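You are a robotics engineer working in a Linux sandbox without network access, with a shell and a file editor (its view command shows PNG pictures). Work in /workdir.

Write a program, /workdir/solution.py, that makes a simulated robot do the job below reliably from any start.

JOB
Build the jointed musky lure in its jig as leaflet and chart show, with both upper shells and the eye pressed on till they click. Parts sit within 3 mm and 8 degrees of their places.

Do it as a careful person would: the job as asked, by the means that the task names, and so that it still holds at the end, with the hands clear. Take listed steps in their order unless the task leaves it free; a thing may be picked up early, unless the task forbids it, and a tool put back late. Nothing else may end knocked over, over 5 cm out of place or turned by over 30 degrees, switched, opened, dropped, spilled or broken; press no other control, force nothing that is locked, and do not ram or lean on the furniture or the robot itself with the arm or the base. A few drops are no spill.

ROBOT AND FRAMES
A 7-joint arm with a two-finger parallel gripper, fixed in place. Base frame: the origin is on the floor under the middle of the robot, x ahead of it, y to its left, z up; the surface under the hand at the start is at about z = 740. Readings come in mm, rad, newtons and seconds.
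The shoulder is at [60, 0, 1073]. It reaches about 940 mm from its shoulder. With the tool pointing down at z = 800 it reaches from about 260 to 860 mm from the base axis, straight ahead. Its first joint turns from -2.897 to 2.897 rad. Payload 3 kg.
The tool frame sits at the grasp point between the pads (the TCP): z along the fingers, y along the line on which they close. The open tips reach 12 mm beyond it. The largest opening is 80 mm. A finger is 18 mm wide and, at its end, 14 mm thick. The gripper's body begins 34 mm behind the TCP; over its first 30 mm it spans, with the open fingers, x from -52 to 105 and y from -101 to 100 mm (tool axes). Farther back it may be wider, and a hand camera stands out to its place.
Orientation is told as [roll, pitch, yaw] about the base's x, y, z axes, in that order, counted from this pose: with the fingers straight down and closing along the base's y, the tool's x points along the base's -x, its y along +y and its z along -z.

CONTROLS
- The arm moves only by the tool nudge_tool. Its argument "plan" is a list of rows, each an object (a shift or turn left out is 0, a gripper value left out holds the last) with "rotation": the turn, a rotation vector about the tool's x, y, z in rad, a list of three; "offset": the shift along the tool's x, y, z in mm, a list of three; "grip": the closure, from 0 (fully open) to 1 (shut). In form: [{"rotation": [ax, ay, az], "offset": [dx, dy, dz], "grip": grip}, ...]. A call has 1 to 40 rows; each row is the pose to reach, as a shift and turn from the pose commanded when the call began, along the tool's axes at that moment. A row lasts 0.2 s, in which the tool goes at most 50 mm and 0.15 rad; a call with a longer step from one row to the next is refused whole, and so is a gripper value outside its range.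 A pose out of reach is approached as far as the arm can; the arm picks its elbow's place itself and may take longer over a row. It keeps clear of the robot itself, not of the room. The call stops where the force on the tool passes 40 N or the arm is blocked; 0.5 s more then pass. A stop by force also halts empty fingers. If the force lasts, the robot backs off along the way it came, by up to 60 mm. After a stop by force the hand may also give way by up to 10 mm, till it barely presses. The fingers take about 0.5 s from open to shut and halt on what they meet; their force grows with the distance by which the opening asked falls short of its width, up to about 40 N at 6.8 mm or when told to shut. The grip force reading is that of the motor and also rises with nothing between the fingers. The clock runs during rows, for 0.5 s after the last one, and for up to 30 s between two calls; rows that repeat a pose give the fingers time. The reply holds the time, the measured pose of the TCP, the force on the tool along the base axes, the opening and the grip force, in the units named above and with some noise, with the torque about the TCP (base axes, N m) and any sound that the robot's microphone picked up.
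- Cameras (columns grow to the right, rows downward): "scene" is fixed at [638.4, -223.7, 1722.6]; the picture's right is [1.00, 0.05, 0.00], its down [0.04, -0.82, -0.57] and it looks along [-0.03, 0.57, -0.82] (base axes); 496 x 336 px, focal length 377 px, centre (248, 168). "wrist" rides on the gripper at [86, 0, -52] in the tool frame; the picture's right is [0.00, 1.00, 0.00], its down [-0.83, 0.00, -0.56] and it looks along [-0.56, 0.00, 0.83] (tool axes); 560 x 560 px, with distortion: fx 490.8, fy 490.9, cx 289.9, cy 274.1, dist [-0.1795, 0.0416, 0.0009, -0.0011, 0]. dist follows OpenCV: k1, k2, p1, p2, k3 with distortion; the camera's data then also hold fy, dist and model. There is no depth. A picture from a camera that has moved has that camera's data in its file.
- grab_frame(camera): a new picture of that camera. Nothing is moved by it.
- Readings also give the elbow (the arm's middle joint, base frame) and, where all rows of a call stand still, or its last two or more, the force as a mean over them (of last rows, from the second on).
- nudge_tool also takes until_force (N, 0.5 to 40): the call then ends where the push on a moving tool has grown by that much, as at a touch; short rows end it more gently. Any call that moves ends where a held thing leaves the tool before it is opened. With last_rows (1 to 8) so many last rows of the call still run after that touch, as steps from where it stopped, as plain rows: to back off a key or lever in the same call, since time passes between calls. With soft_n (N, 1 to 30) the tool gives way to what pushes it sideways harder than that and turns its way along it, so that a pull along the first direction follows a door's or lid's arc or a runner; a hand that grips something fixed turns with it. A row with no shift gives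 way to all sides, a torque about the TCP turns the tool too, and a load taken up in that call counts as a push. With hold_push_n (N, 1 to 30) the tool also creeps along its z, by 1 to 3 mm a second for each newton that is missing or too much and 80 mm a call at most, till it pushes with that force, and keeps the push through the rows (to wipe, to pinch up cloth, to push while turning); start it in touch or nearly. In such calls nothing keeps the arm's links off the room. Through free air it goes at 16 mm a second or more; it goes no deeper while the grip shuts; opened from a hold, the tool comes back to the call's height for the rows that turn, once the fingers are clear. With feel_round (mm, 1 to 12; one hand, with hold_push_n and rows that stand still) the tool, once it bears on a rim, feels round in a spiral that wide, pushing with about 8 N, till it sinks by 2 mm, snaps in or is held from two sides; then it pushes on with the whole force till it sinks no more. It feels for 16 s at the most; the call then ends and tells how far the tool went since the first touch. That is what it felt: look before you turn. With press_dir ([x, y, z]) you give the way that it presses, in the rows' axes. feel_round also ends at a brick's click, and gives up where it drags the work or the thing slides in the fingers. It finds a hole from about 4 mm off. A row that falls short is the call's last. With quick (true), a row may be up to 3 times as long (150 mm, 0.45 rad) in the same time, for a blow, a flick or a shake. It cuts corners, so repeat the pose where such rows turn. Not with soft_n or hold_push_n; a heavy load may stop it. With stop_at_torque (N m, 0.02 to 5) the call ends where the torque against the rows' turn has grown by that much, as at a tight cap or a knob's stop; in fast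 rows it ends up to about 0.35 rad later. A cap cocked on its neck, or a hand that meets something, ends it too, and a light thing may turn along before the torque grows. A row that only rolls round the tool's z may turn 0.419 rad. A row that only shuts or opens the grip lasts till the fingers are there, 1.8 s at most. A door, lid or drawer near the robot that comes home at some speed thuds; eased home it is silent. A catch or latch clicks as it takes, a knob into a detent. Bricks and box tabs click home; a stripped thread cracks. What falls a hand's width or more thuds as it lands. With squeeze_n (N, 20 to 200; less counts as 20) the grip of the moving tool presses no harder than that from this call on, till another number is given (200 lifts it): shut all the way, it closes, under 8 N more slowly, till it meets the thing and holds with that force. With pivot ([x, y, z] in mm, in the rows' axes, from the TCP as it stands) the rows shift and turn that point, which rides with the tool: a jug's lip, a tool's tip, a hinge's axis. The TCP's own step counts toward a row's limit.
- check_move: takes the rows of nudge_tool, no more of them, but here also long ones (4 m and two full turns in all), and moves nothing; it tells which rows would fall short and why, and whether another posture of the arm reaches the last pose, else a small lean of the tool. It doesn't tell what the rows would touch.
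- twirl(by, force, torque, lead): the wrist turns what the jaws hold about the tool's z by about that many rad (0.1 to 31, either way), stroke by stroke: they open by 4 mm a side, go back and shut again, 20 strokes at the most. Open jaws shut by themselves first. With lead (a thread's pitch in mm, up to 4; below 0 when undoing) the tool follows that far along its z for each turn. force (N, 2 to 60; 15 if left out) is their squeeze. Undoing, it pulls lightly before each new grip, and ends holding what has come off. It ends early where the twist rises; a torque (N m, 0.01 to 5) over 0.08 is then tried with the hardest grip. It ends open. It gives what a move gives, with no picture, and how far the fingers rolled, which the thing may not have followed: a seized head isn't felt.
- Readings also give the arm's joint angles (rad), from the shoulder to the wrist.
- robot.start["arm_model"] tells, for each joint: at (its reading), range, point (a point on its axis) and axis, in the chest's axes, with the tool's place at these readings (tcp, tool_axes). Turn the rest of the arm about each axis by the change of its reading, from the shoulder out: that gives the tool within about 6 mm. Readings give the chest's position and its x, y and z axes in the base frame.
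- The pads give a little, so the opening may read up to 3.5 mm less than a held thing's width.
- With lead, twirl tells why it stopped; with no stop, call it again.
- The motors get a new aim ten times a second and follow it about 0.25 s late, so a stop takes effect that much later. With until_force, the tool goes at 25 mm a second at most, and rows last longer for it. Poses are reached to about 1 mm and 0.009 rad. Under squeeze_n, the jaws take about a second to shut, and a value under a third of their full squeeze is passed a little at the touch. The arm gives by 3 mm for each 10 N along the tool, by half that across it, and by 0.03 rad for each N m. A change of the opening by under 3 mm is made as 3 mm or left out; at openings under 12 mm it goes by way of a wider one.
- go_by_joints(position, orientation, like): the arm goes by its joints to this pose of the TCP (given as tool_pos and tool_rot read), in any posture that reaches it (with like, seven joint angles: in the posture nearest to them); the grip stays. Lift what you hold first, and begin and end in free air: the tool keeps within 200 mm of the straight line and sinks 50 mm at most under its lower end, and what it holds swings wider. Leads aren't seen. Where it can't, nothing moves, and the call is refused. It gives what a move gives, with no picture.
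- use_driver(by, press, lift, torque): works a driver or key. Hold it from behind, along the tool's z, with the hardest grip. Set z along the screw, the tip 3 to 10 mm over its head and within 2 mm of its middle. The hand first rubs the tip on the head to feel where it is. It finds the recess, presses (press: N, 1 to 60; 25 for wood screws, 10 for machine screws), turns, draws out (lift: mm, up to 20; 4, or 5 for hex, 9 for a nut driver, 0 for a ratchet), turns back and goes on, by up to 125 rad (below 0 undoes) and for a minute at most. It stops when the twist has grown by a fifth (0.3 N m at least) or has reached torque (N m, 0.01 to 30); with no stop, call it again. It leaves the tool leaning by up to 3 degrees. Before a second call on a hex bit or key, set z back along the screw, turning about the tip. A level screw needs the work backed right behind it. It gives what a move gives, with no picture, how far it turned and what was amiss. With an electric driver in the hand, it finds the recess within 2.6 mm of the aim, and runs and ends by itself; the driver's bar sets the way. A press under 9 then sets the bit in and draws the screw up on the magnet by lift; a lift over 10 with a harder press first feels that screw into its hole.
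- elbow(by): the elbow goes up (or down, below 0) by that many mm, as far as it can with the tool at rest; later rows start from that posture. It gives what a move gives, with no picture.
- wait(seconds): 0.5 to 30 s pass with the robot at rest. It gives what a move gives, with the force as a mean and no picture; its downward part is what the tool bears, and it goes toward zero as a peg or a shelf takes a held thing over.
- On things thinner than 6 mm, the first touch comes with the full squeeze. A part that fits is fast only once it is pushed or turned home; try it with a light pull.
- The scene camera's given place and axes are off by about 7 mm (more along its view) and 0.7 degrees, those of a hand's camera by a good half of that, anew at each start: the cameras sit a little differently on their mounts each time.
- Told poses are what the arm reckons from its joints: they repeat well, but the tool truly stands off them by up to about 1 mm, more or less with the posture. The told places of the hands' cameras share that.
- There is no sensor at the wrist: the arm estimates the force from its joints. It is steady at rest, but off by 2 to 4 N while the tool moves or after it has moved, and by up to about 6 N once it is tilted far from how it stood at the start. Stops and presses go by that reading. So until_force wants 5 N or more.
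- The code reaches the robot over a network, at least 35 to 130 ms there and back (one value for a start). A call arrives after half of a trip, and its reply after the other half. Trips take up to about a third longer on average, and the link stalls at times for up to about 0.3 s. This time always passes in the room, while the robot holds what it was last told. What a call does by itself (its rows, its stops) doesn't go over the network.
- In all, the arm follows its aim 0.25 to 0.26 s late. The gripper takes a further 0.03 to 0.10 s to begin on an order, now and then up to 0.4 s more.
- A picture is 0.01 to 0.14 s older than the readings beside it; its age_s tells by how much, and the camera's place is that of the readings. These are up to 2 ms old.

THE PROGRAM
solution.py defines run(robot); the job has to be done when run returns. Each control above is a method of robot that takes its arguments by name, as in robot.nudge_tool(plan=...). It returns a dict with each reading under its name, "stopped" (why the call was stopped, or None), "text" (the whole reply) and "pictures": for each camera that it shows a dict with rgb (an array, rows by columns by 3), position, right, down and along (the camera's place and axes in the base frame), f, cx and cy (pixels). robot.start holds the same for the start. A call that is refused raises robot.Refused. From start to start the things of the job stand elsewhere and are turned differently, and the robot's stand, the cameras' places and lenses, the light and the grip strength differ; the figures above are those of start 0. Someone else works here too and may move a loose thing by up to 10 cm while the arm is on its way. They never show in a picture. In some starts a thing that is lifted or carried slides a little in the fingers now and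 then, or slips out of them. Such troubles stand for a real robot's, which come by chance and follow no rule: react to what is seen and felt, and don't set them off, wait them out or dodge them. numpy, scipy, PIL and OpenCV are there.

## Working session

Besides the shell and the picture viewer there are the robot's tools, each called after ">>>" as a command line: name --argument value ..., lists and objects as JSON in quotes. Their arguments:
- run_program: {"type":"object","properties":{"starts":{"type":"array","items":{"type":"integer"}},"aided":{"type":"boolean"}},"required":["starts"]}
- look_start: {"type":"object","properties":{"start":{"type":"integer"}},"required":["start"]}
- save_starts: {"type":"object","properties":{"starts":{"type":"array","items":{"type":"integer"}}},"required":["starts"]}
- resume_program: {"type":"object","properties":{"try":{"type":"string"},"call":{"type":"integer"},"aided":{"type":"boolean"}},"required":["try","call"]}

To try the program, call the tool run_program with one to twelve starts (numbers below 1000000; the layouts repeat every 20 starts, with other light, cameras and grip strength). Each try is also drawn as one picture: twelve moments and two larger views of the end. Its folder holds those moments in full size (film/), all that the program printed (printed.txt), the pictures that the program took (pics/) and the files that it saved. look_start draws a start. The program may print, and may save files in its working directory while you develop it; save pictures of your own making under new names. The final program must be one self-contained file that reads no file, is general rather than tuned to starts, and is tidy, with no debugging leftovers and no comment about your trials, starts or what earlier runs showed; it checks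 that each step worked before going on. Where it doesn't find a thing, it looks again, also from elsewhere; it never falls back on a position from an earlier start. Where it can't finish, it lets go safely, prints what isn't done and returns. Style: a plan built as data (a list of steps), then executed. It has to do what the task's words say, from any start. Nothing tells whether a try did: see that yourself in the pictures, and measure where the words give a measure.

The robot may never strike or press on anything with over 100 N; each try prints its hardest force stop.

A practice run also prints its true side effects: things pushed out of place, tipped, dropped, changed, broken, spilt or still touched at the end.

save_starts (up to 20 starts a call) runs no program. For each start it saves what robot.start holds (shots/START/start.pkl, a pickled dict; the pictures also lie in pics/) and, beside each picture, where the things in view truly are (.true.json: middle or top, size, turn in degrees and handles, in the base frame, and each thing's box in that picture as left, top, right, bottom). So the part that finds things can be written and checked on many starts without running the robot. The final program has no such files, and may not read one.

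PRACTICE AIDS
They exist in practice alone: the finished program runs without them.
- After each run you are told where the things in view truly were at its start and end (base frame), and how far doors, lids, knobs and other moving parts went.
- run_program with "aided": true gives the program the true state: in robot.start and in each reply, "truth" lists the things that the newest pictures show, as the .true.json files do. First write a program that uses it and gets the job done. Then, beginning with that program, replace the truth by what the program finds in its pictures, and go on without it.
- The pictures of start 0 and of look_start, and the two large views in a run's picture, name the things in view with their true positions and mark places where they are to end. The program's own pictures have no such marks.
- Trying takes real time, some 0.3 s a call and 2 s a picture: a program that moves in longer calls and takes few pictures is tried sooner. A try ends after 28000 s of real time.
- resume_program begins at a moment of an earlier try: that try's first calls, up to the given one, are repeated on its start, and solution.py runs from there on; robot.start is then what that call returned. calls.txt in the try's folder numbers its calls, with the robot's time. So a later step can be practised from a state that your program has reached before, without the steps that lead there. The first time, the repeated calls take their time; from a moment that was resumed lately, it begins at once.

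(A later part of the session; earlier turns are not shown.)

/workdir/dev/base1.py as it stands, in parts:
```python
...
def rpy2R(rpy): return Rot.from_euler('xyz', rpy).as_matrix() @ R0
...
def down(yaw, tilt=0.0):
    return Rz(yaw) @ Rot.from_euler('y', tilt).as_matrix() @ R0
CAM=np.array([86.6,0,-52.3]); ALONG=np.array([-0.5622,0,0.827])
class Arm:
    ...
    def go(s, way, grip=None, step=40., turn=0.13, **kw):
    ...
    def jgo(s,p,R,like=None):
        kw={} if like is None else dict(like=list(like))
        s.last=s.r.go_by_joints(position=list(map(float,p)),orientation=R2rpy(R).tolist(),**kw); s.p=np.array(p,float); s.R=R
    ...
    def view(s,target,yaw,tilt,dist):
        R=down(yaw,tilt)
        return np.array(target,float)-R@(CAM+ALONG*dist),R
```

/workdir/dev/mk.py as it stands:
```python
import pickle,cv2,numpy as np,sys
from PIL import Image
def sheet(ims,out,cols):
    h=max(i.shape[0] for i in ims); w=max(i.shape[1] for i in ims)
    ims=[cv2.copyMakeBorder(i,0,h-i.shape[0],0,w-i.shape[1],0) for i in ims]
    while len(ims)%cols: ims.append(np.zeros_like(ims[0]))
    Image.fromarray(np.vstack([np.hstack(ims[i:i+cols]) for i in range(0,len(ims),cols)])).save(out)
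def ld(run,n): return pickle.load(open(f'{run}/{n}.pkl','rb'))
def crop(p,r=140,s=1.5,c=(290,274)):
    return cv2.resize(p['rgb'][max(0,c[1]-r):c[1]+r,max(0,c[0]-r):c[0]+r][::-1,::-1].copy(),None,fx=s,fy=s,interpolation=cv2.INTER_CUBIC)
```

View /workdir/dev/a.png

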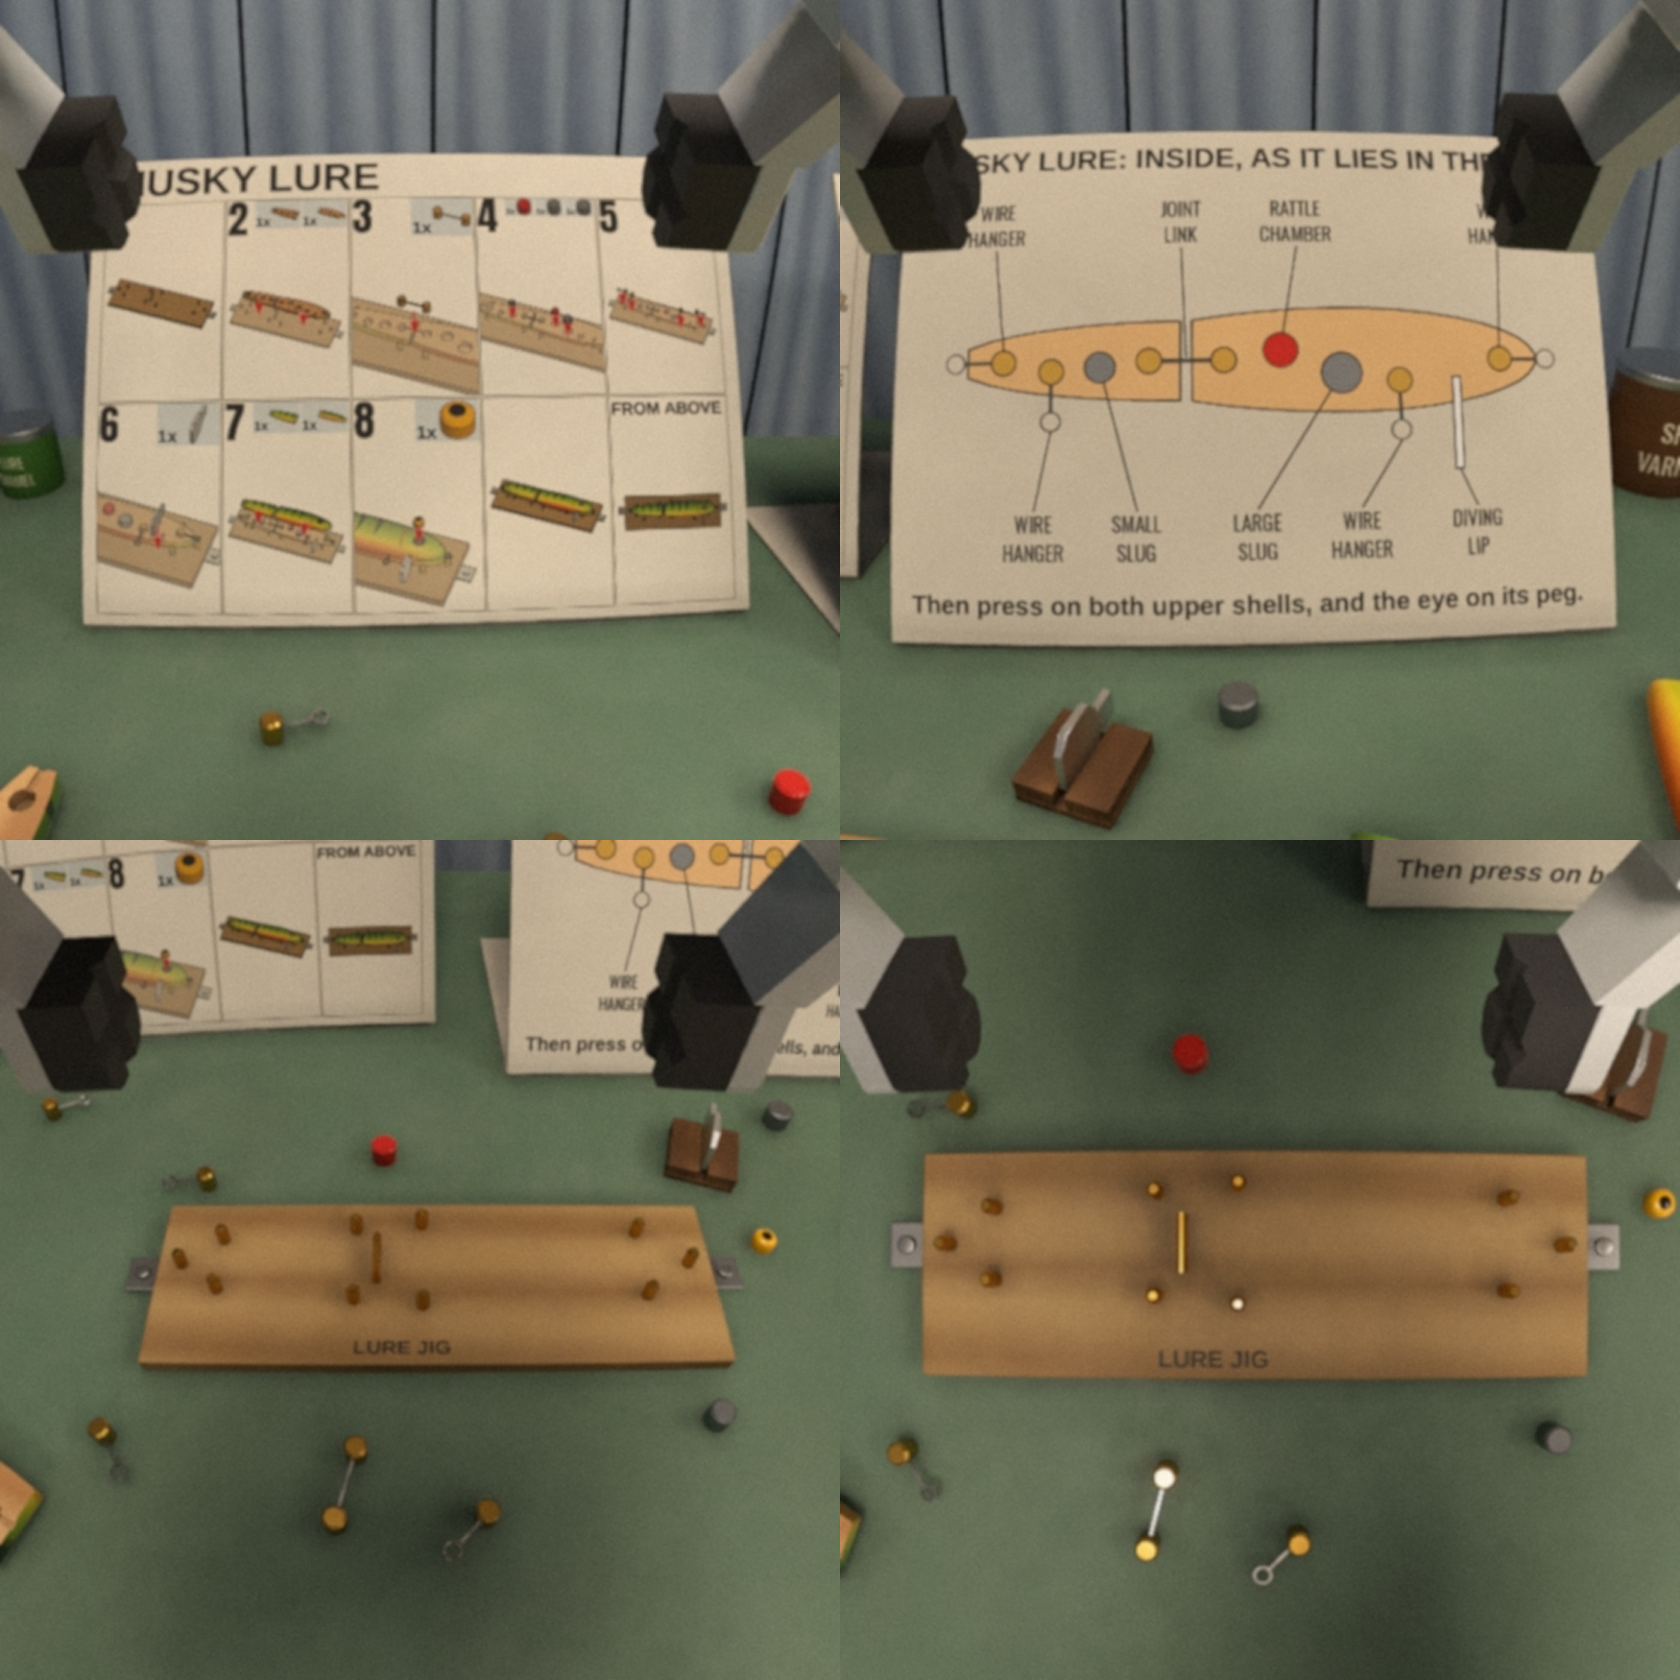

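View /workdir/dev/b.png

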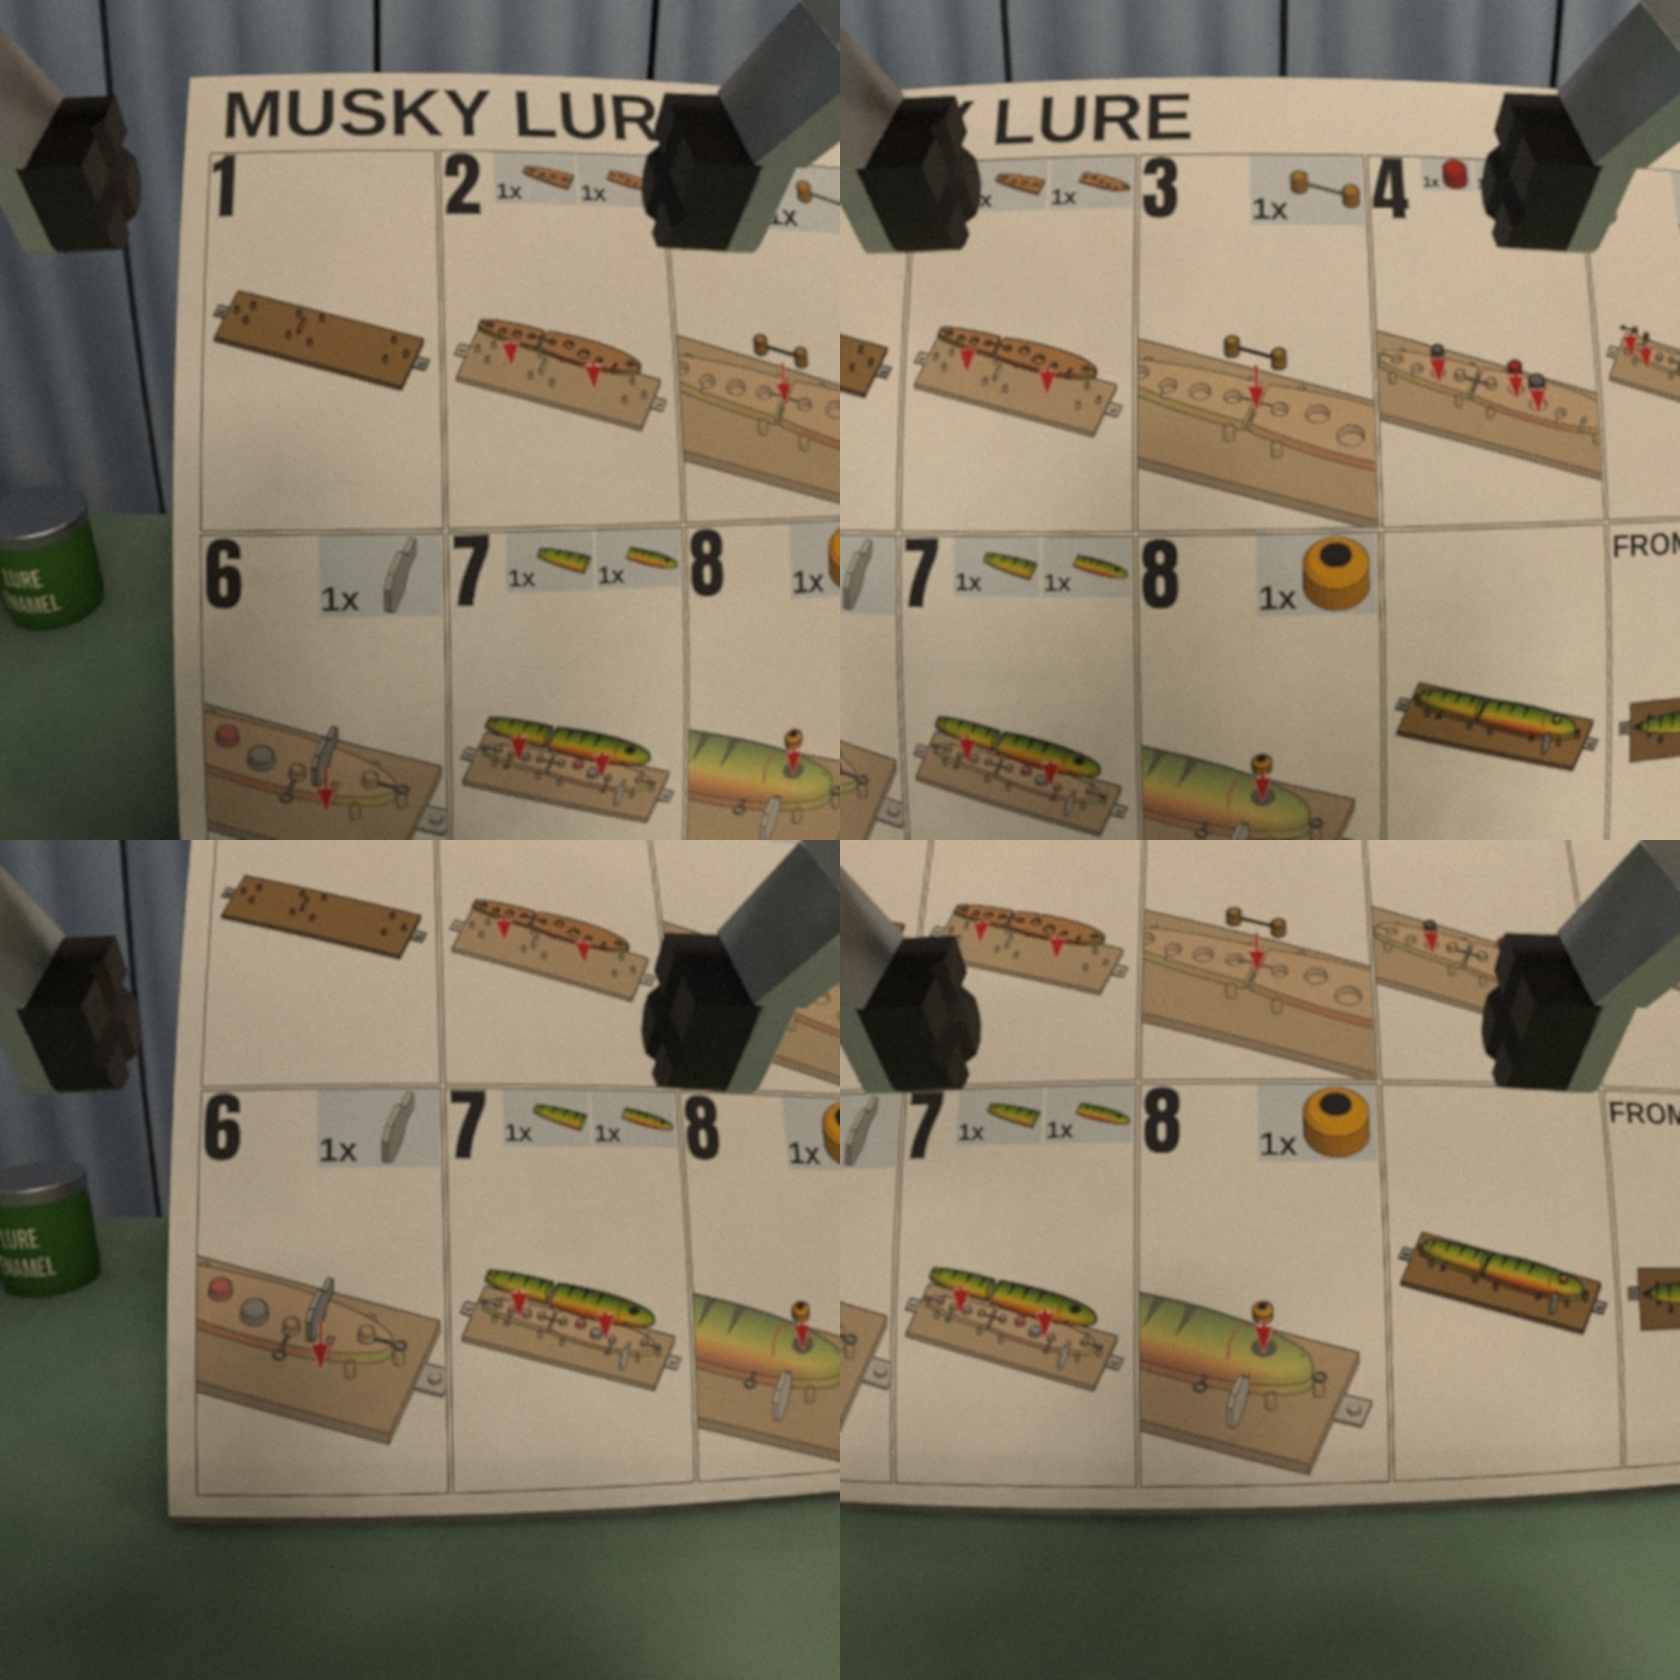

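```bash
cd /workdir; rm dev/a.png dev/b.png; python3 -c "
import sys; sys.path.insert(0,'dev')
from mk import *
R='runs/004_start15'
sheet([crop(ld(R,n),274,0.95) for n in ['lower_head_shell0','lower_head_shell2','upper_head_shell0','upper_head_shell1','upper_tail_shell1','upper_tail_shell2']],'dev/a.png',3)
sheet([crop(ld(R,n),125,1.2) for n in ['wire_hanger0','wire_hanger1','wire_hanger2','wire_hanger3','joint_link2','diving_lip1','diving_lip2','diving_lip3','diving_lip4','diving_lip5','glass_eye1','glass_eye5','large_ballast_slug2','rattle_chamber2','small_ballast_slug2']],'dev/b.png',5)
"
```

```text
(no output)
```

View /workdir/dev/a.png

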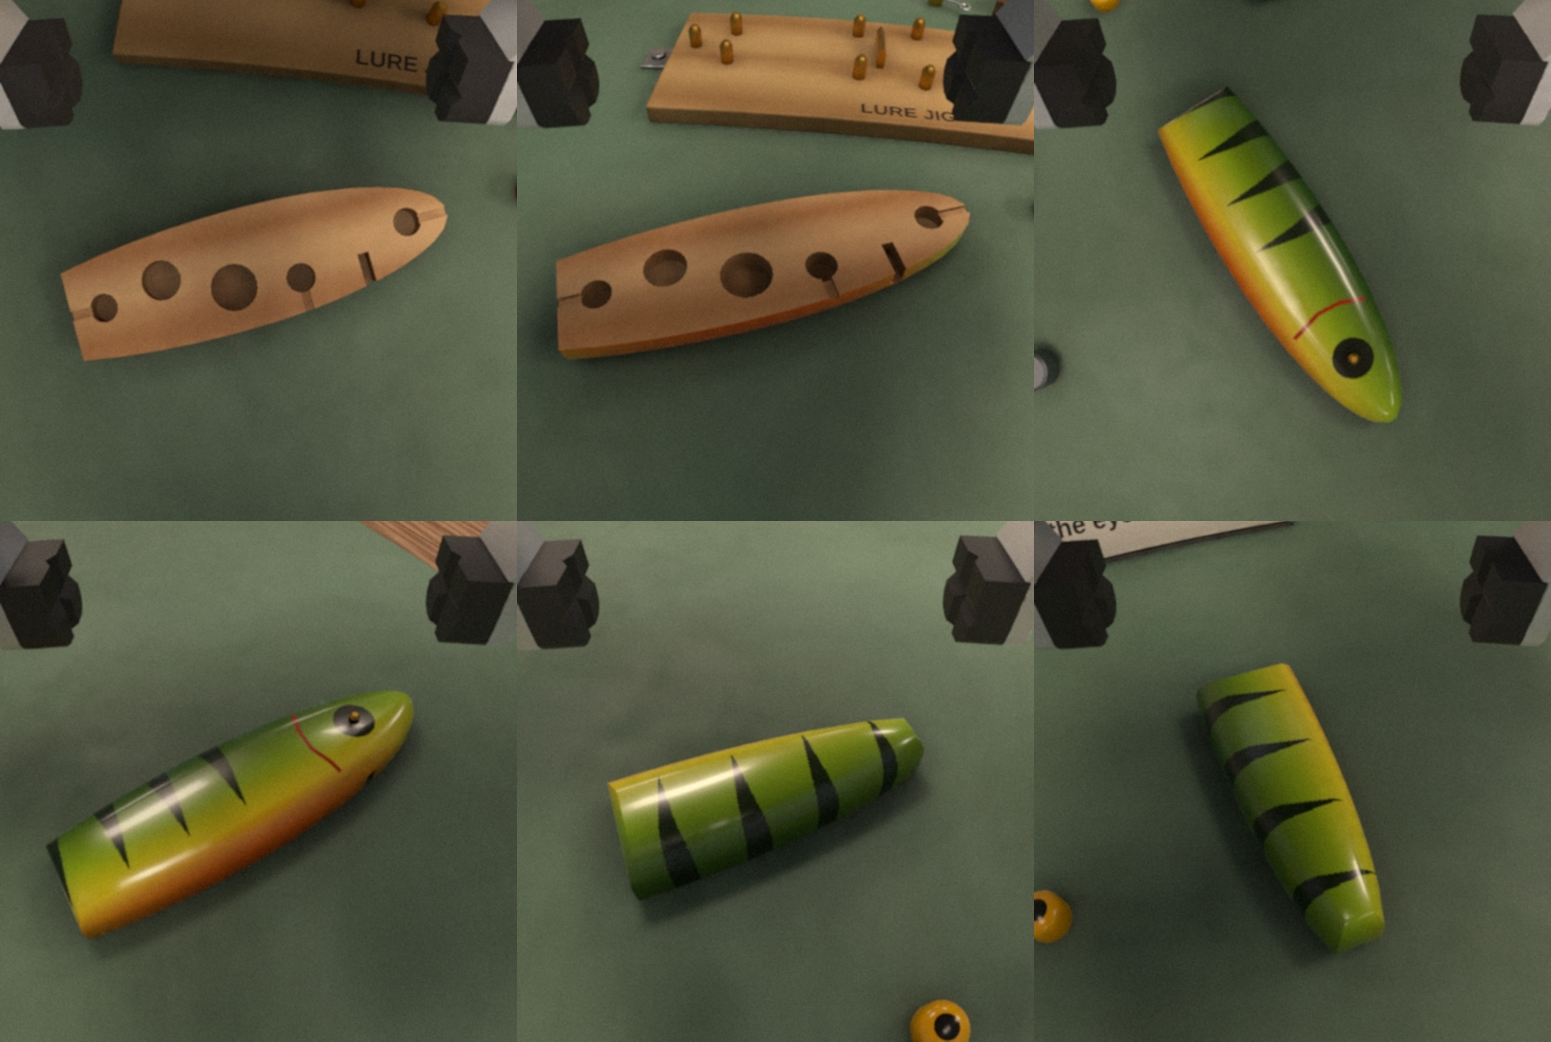

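View /workdir/dev/b.png

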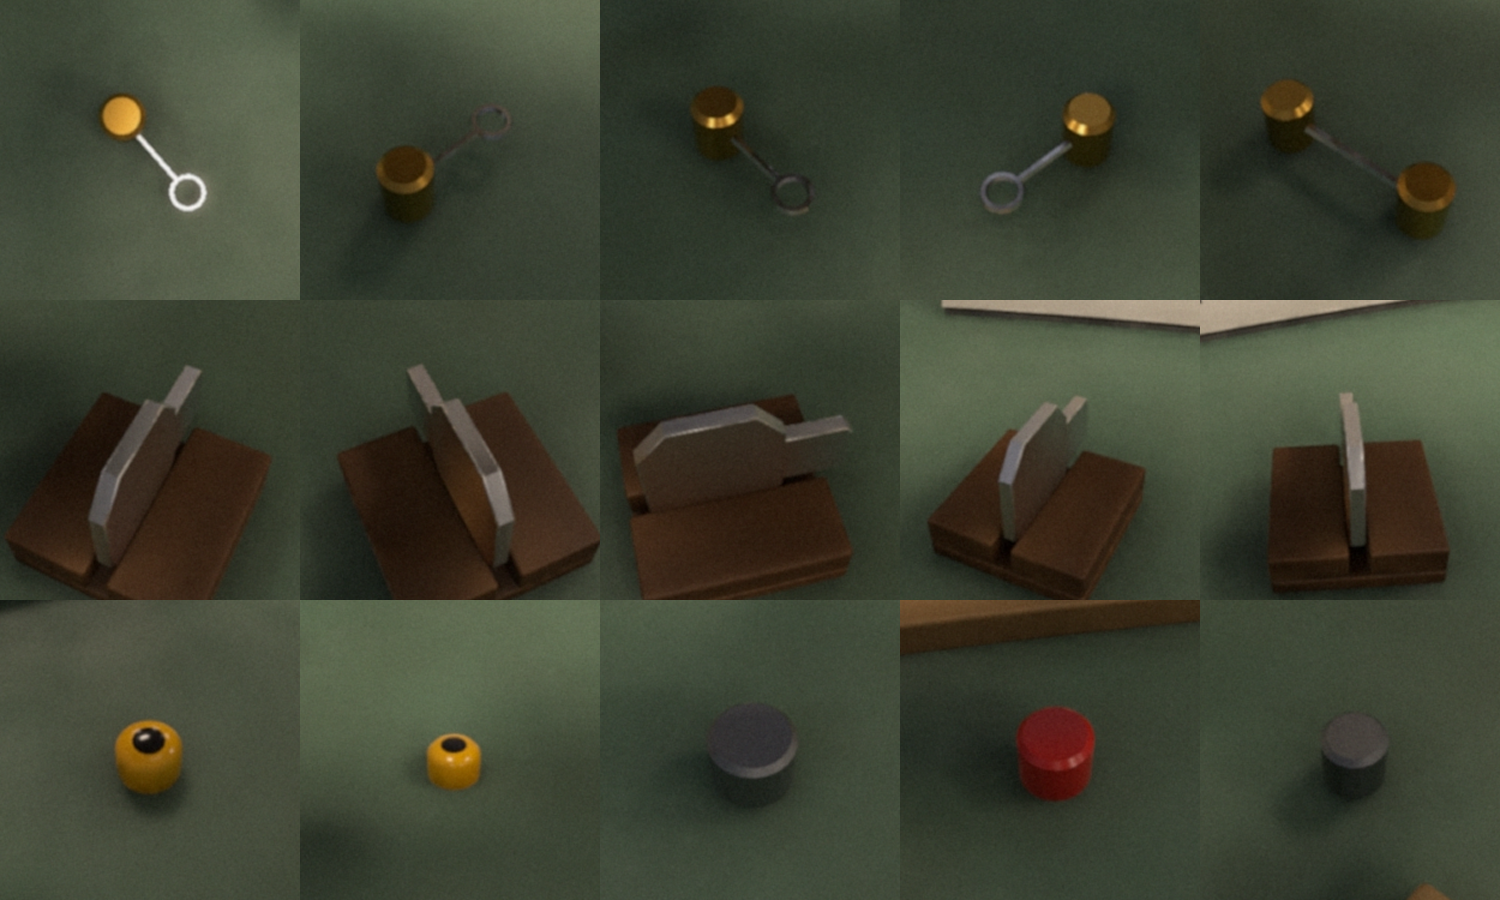

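```bash
cd /workdir; mkdir -p src
cat > dev/fitlib.py <<'E'
import numpy as np, cv2, pickle
from scipy.spatial.transform import Rotation as Rot
from scipy.optimize import least_squares
np.set_printoptions(suppress=True,precision=3,linewidth=200)
def pose(p=(0,0,0), rv=(0,0,0)):
    T=np.eye(4); T[:3,:3]=Rot.from_rotvec(rv).as_matrix(); T[:3,3]=p; return T
def flat(x,y,z,yaw): return pose((x,y,z),(0,0,yaw))
def ap(T,P): return np.asarray(P)@T[:3,:3].T+T[:3,3]
class View:
    def __init__(s,pic,corr=None):
        s.pic=pic; s.rgb=pic['rgb']; s.img=cv2.GaussianBlur(pic['rgb'].astype(np.float32),(0,0),0.7)
        A=np.array([pic['right'],pic['down'],pic['along']],float).T
        u,_,vt=np.linalg.svd(A); s.told=np.eye(4); s.told[:3,:3]=u@vt; s.told[:3,3]=pic['position']
        s.T=s.told if corr is None else s.told@corr
        s.f=np.array([pic['f'],pic.get('fy',pic['f'])]); s.c=np.array([pic['cx'],pic['cy']]); s.k=np.array(pic.get('dist',[0]*5),float)
    def norm(s,P,T=None):
        T=s.T if T is None else T
        C=(np.asarray(P,float)-T[:3,3])@T[:3,:3]
        return C[...,:2]/np.maximum(C[...,2:],1)
    def pix(s,n):
        x,y=n[...,0],n[...,1]; r=np.minimum(x*x+y*y,1.5); k=s.k
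        g=1+k[0]*r+k[1]*r*r
        return np.stack([x*g+2*k[2]*x*y+k[3]*(r+2*x*x),y*g+k[2]*(r+2*y*y)+2*k[3]*x*y],-1)*s.f+s.c
    def project(s,P,T=None): return s.pix(s.norm(P,T))
    def plane(s,px,z):
        px=np.asarray(px,float); n=(px-s.c)/s.f
        for _ in range(12): n=n+(px-s.pix(n))/s.f
        d=np.concatenate([n,np.ones_like(n[...,:1])],-1)@s.T[:3,:3].T
        return s.T[:3,3]+d*((z-s.T[2,3])/d[...,2:])
    def sample(s,px,img=None):
        px=np.asarray(px,np.float32)
        return cv2.remap(s.img if img is None else img,px[...,0].copy(),px[...,1].copy(),cv2.INTER_LINEAR,borderMode=cv2.BORDER_REPLICATE)
    def ortho(s,T,xr,yr,res,z=0):
        X,Y=np.meshgrid(np.arange(xr[0],xr[1],res),np.arange(yr[1],yr[0],-res))
        return s.sample(s.project(ap(T,np.stack([X,Y,np.full_like(X,z)],-1))),s.rgb)
def hull_samples(v,V,T,gap=4):
    n=v.norm(V,T); h=cv2.convexHull((n*1000).astype(np.float32),returnPoints=False).ravel()
    return chain_samples(v,V,T,np.r_[h,h[0]],gap)
def chain_samples(v,V,T,h,gap=4):
    n=v.norm(V,T)*v.f; L=np.r_[0,np.cumsum(np.linalg.norm(np.diff(n[h],axis=0),axis=1))]
    if L[-1]>20000: gap=L[-1]/5000
    s=np.arange(gap/2,L[-1],gap); i=np.searchsorted(L,s)-1
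    return h[i],h[i+1],((s-L[i])/(L[i+1]-L[i]))[:,None]
def finger_free(px): return ~((px[:,1]>380)&((px[:,0]<145)|(px[:,0]>455)))&(px>6).all(1)&(px<553).all(1)
def search(v,px,nrm,r,W):
    s=np.arange(-r-1,r+1.01,.5); t=nrm[:,::-1]*[1,-1]
    prof=sum(v.sample(px[:,None]+nrm[:,None]*s[None,:,None]+t[:,None]*k) for k in(-1.2,0,1.2))/3
    g=(prof[:,4:]-prof[:,:-4])@W
    g=np.linalg.norm(g,axis=2) if g.ndim==3 else g
    s=s[2:-2]; sc=g*np.exp(-.5*(s/(r*1.0))**2)
    pk=np.zeros_like(g,bool); pk[:,1:-1]=(g[:,1:-1]>=g[:,:-2])&(g[:,1:-1]>=g[:,2:])
    i=np.clip(np.argmax(sc*pk,1),1,len(s)-2); k=np.arange(len(g))
    a,b,c=g[k,i-1],g[k,i],g[k,i+1]
    d=s[i]+.25*np.clip((a-c)/np.minimum(a-2*b+c,-1e-6),-1,1)
    return d,b*pk[k,i]
RGB=np.eye(3); WOOD=np.array([-1.,1.15,0]); DARK=np.array([.5,.3,.2])
def fit(views,model,x0,cam=None,radii=(12,6,3,2),prior=None,gap=4,verbose=False,thr=3):
    """model(x)-> list of (kind,V,W); kind hull|loop|line"""
    x=np.array(x0,float); cam=cam or (lambda x,i,v:v.T)
    for r in radii:
        A=[]; M=model(x)
        for vi,v in enumerate(views):
            T=cam(x,vi,v)
            for mi,m in enumerate(M):
                kind,V,W=m[:3]
                a,b,f=hull_samples(v,V,T,gap) if kind=='hull' else chain_samples(v,V,T,np.arange(len(V)+(kind=='loop'))%len(V),gap)
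                P=V[a]*(1-f)+V[b]*f; px=v.project(P,T); t=v.project(P+.01*(V[b]-V[a]),T)-px
                t/=np.linalg.norm(t,axis=1,keepdims=True)+1e-12; nrm=t[:,::-1]*[1,-1]
                if kind!='line' and len(V)>2:
                    sg=np.sign(np.sum(nrm*(px-px.mean(0)))); nrm=nrm*sg
                ok=finger_free(px)
                if len(m)>3: ok&=m[3](P,T,px,nrm)
                if ok.sum()<2: continue
                a,b,f,px,nrm=a[ok],b[ok],f[ok],px[ok],nrm[ok]
                d,g=search(v,px,nrm,r,W); k=g>thr
                A.append((vi,mi,a[k],b[k],f[k],px[k]+nrm[k]*d[k,None],nrm[k]))
        def res(x,split=False):
            M=model(x); Ts=[cam(x,i,v) for i,v in enumerate(views)]
            out=[np.sum((views[vi].project(M[mi][1][a]*(1-f)+M[mi][1][b]*f,Ts[vi])-q)*n,1) for vi,mi,a,b,f,q,n in A]
            if split: return out
            return np.concatenate(out+([prior(x)] if prior else []))
        x=least_squares(res,x,loss='cauchy',f_scale=max(.5,r/5),x_scale='jac',max_nfev=12).x
    out=res(x,True); al=np.concatenate(out)
    if verbose: print('n',len(al),'med',np.median(abs(al)).round(3),'per view',[np.median(abs(np.concatenate([o for o,a in zip(out,A) if a[0]==i]+[[0]]))).round(2).item() for i in range(len(views))])
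    return x,A
def circle(cx,cy,z,r,n=32):
    a=np.arange(n)*2*np.pi/n; return np.c_[cx+r*np.cos(a),cy+r*np.sin(a),np.full(n,z)]
def box(x0,x1,y0,y1,z0,z1): return np.array([[x,y,z] for x in(x0,x1) for y in(y0,y1) for z in(z0,z1)],float)
def draw(v,M,T=None,s=3,pad=12,A=None,vi=None):
    T=v.T if T is None else T
    im=cv2.resize(v.rgb,None,fx=s,fy=s,interpolation=cv2.INTER_CUBIC); al=[]
    for m in M:
        kind,V=m[:2]
        a,b,f=hull_samples(v,V,T,2) if kind=='hull' else chain_samples(v,V,T,np.arange(len(V)+(kind=='loop'))%len(V),2)
        px=v.project(V[a]*(1-f)+V[b]*f,T); al.append(px)
        for p in ((px+.5)*s-.5).round().astype(int): cv2.circle(im,tuple(map(int,p)),0,(0,255,255),-1)
    al=np.vstack(al); lo=np.clip(al.min(0)-pad,0,559).astype(int)*s; hi=np.clip(al.max(0)+pad,0,559).astype(int)*s
    return im[lo[1]:hi[1],lo[0]:hi[0]][::-1,::-1].copy()
E
cat > dev/cal1.py <<'E'
import sys; sys.path.insert(0,'dev')
from fitlib import *; from mk import *
R='runs/004_start15'
V=[View(ld(R,f'jig{k}')) for k in range(17)]
v=V[1]; c=v.rgb.astype(int); m=((c[...,0]-c[...,1])>15).astype(np.uint8)
n,lab,st,_=cv2.connectedComponentsWithStats(m); i=1+np.argmax(st[1:,4]); P=v.plane(np.argwhere(lab==i)[:,::-1],750)
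(cx,cy),(w,h),a=cv2.minAreaRect(P[:,:2].astype(np.float32)); print(cx,cy,w,h,a)
yaw=np.radians(a-90 if w<h else a-180)
def model(x): return [('hull',ap(flat(x[0],x[1],740,x[2]),box(-x[3],x[3],-x[4],x[4],0,x[5])),WOOD)]
cam=lambda x,i,v: v.told@pose(x[6:9],x[9:12])
x,A=fit(V,model,[cx,cy,yaw,165,55,10,0,0,0,0,0,0],cam,radii=(25,12,6,3,2),verbose=True,gap=6)
print(x[:9],np.degrees(x[2]),np.degrees(x[9:]))
# per view offsets
cam2=lambda x,i,v: pose(x[12+3*i:15+3*i])@v.told@pose(x[6:9],x[9:12])
x2,A=fit(V,model,np.r_[x,np.zeros(51)],cam2,radii=(4,2),verbose=True,gap=6,prior=lambda x:x[12:]*1.0)
print(x2[:9],np.degrees(x2[2]),np.degrees(x2[9:12])); print(x2[12:].reshape(-1,3).T.round(2))
pickle.dump(x2,open('dev/cal15.pkl','wb'))
E
time python3 dev/cal1.py
```

```text
520.5399169921875 418.1549072265625 113.2492446899414 342.4207458496094 45.454593658447266
n 4457 med 0.303 per view [0.38, 0.36, 0.73, 0.43, 0.47, 0.46, 0.35, 0.31, 0.33, 0.3, 0.2, 0.2, 0.15, 0.44, 0.37, 0.23, 0.28]
[519.787 419.728  -0.788 167.978  55.837  11.112  -0.08    1.396   1.495] -45.176494683529235 [ 0.119 -0.076  0.661]
n 4456 med 0.189 per view [0.21, 0.14, 0.18, 0.21, 0.29, 0.24, 0.36, 0.25, 0.13, 0.14, 0.18, 0.26, 0.32, 0.19, 0.12, 0.13, 0.13]
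[519.913 419.649  -0.782 168.507  56.15   10.672  -0.577   0.974   1.044] -44.778332261086426 [0.034 0.044 0.273]
[[-0.32 -0.09 -0.46 -0.62 -0.08 -0.51  0.07  0.86  0.62  0.6  -0.44 -0.87  0.16  0.68  0.74  0.18  0.05]
 [-0.47 -0.19 -0.03 -0.13  0.15 -0.13  0.07  0.01  0.14 -0.59 -0.57 -0.01  0.16  0.66  0.32  0.18  0.05]
 [-0.08 -0.06 -0.14 -0.87  0.09 -0.09  0.08 -0.12  0.32  0.23  0.2  -0.08 -0.29 -0.4   0.08  0.04  0.11]]
real	0m2.711s
user	0m4.544s
sys	0m0.196s
```

```bash
cd /workdir; cat > dev/t.py <<'E'
import sys; sys.path.insert(0,'dev')
from fitlib import *; from mk import *
R='runs/004_start15'
x=pickle.load(open('dev/cal15.pkl','rb')); C=pose(x[6:9],x[9:12]); J=flat(x[0],x[1],740,x[2])
v=View(ld(R,'jig1'),C)
o=v.ortho(J,(-190,190),(-65,65),.25,10.5)
for X in range(-180,181,20): cv2.line(o,((X+190)*4,0),((X+190)*4,12),(255,255,0)); cv2.putText(o,str(X),((X+190)*4-10,26),0,.4,(255,255,0))
for Y in range(-60,61,20): cv2.line(o,(0,(65-Y)*4),(12,(65-Y)*4),(255,255,0)); cv2.putText(o,str(Y),(14,(65-Y)*4+4),0,.4,(255,255,0))
ims=[cv2.resize(ld(R,n)['rgb'][::-1,::-1].copy(),(506,506),interpolation=cv2.INTER_AREA) for n in('jig11','jig12','grip0.9')]
b=np.hstack(ims); b=cv2.copyMakeBorder(b,0,0,0,o.shape[1]-b.shape[1],0)
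Image.fromarray(np.vstack([o,b])).save('dev/a.png')
E
python3 dev/t.py
```

```text
(no output)
```

View /workdir/dev/a.png

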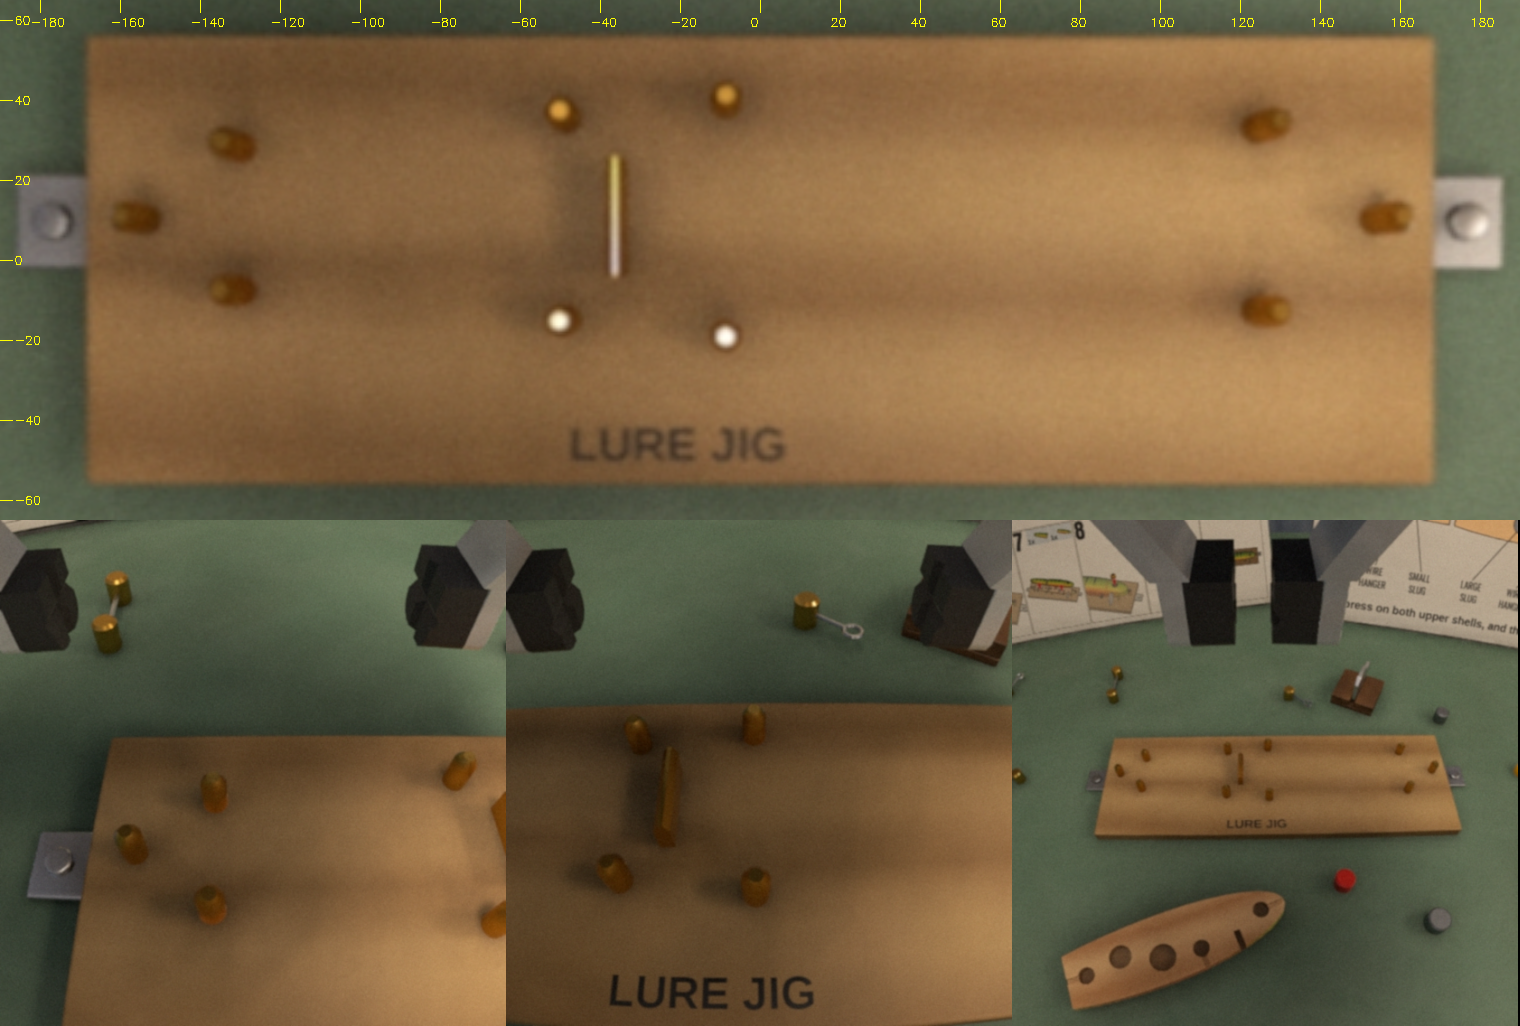

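```bash
cd /workdir; cat > dev/cal2.py <<'E'
import sys; sys.path.insert(0,'dev')
from fitlib import *; from mk import *
R='runs/004_start15'
V=[View(ld(R,f'jig{k}')) for k in range(17)]
x=pickle.load(open('dev/cal15.pkl','rb'))[:12]
PEG=np.array([-.1,.35,.9])*-1
# 12: pegs
pg=[153,-130,18,-49,25.5,-9,29.5,124,22.5,10,4,2.5,9,13,0]
def pegs(p):
    L=[(p[0]+p[14],0),(-p[0]+p[14],0)]+[(p[i],s*p[i+1]) for i in(1,3,5,7) for s in(1,-1)]
    return [(a,b+p[9]) for a,b in L]
def model(x):
    J=flat(x[0],x[1],740,x[2]); p=x[12:27]
    M=[('hull',ap(J,box(-x[3],x[3],-x[4],x[4],0,x[5])),WOOD)]
    for a,b in pegs(p): M.append(('hull',ap(J,np.vstack([circle(a,b,x[5],p[10],16),circle(a,b,x[5]+p[12],p[10],16),circle(a,b,x[5]+p[13],p[11],16)])),-PEG))
    return M
cam=lambda x,i,v: v.told@pose(x[6:9],x[9:12])
x,A=fit(V,model,np.r_[x,pg],cam,radii=(6,4,3,2),verbose=True,gap=4)
print(x[:9],np.degrees(x[2]),np.degrees(x[9:12]),x[12:])
cam2=lambda x,i,v: pose(x[27+3*i:30+3*i])@v.told@pose(x[6:9],x[9:12])
x2,A=fit(V,model,np.r_[x,np.zeros(51)],cam2,radii=(4,2,2),verbose=True,gap=4,prior=lambda x:x[27:]*2.0)
print(x2[:9],np.degrees(x2[2]),np.degrees(x2[9:12]),x2[12:27]); print(x2[27:].reshape(-1,3).T.round(2))
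from base1 import rpy2R,CAM
print(np.array([np.array(v.pic['tool_pos'])+rpy2R(v.pic['tool_rot'])@CAM-v.pic['position'] for v in V]).T.round(2))
pickle.dump(x2,open('dev/cal15.pkl','wb'))
sheet([draw(V[i],model(x2)[1:],cam2(x2,i,V[i]),s=2)[:500,:800] for i in (11,12)],'dev/a.png',2)
E
time python3 dev/cal2.py
```

```text
n 8163 med 0.329 per view [0.35, 0.37, 0.73, 0.42, 0.42, 0.38, 0.34, 0.36, 0.29, 0.33, 0.24, 0.26, 0.26, 0.44, 0.38, 0.28, 0.28]
[519.797 419.728  -0.788 167.959  55.822  11.192  -0.093   1.419   1.461] -45.1712797362736 [ 0.122 -0.072  0.652] [ 152.824 -129.275   17.786  -48.349   25.076   -8.681   28.786  123.343   22.672    9.953    3.805    2.577   11.855   14.045   -0.102]
n 8178 med 0.222 per view [0.24, 0.25, 0.23, 0.24, 0.28, 0.29, 0.29, 0.29, 0.2, 0.15, 0.19, 0.29, 0.31, 0.25, 0.14, 0.15, 0.19]
[519.993 419.684  -0.783 168.262  55.934  11.233  -0.36    0.96    1.023] -44.86694416779392 [-0.     0.018  0.356] [ 153.182 -129.634   17.85   -48.407   25.174   -8.654   28.876  123.626   22.735    9.947    3.843    2.376   11.674   14.294   -0.128]
[[-0.14 -0.09 -0.25 -0.58  0.   -0.41  0.11  0.63  0.58  0.45 -0.38 -0.31  0.07  0.92  0.75  0.42  0.06]
 [-0.55 -0.32 -0.08 -0.15  0.22 -0.    0.06 -0.01  0.26 -0.19 -0.25  0.34  0.2   0.53  0.08 -0.13  0.03]
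 [-0.02 -0.2  -0.35 -1.13  0.25  0.    0.24 -0.06  0.17  0.15  0.11 -0.4   0.04 -0.38 -0.02 -0.06 -0.01]]
[[ 0.91  0.74  0.54  0.64  0.57  0.4   0.45  0.33  0.6   1.21  1.03  0.33  0.39  0.39  0.45  0.88  0.45]
 [-0.26 -0.13 -0.2  -0.02  0.7   0.32  0.57  1.25  0.13 -0.79 -0.81  0.05 -0.2   0.2   0.32  0.09  0.12]
 [ 0.3   0.07  0.21 -0.06 -0.4  -0.43  0.07 -0.4   0.1  -0.01  0.06 -0.07  0.13  0.03  0.81  0.21  0.01]]
real	0m16.612s
user	0m23.007s
sys	0m0.119s
```

```bash
cd /workdir; cat dev/base1.py > solution.py; cat >> solution.py <<'E'
def run(robot):
    a=Arm(robot)
    snap=a.snap
    for n,c,yaw,d in [('lt',[249,699,749],30,150),('lh',[353,372,749],-23,200),('ut',[776,183,749],35,150),('uh',[592,118,749],-135,200)]:
        c=np.array(c,float); az=np.degrees(np.arctan2(c[1],c[0]-60))
        views=[(az,.2,d+30),(az-80,0,d),(az-40,0,d),(az,0,d),(az+45,0,d),(az+90,0,d),(az+135,0,d),(az+180,0,d),(az,-.5,d+30),(az-45,-.45,d+30),(az+45,-.45,d+30)]
        if n in('lt','lh'): views=views
        for k,(yy,tl,dd) in enumerate(views):
            p,R=a.view(c,np.radians(yy),tl,dd)
            p[2]=max(p[2],800)
            if k in(0,8):
                a.go([(np.r_[a.p[:2],900],a.R)])
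                a.jgo([.8*p[0],.8*p[1],900],down(np.radians(az)),like=[np.radians(az),.3,0,2,0,.8,0])
                a.go([(np.r_[p[:2],max(p[2],860)],R),(p,R)])
            else: a.go([(p,R)])
            snap(f'{n}{k}')
    # fingers seen from the scene camera
    a.go([(np.r_[a.p[:2],1000],down(0))])
E
cat > dev/t.py <<'E'
import sys; sys.path.insert(0,'dev')
from fitlib import *; from mk import *
R='runs/005_start15'
x=pickle.load(open('dev/cal15.pkl','rb')); C=pose(x[6:9],x[9:12])
def grid(o,x0,y1,k):
    for X in range(-100,101,10): cv2.line(o,((X-x0)*k,0),((X-x0)*k,10),(255,255,0)); cv2.putText(o,str(X),((X-x0)*k-10,22),0,.35,(255,255,0))
    for Y in range(-30,31,10): cv2.line(o,(0,(y1-Y)*k),(10,(y1-Y)*k),(255,255,0)); cv2.putText(o,str(Y),(12,(y1-Y)*k+4),0,.35,(255,255,0))
    return o
a=grid(View(ld('runs/004_start15','lower_head_shell0'),C).ortho(flat(353,372,740,np.radians(-23)),(-97,97),(-33,33),.2,18),-97,33,5)
b=grid(View(ld(R,'lt0'),C).ortho(flat(249,699,740,np.radians(30)),(-62,62),(-33,33),.2,18),-62,33,5)
r1=np.hstack([a,b])
r2=np.hstack([crop(ld(R,n),200,1.0)[70:360] for n in('lt8','lt9','ut9','ut8')])[:,:r1.shape[1]]
r3=np.hstack([crop(ld(R,n),250,.8)[70:360] for n in('lh8','lh9','uh8','uh9')])[:,:r1.shape[1]]
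Image.fromarray(np.vstack([r1,r2,r3])).save('dev/a.png')
E
```

```text
(no output)
```

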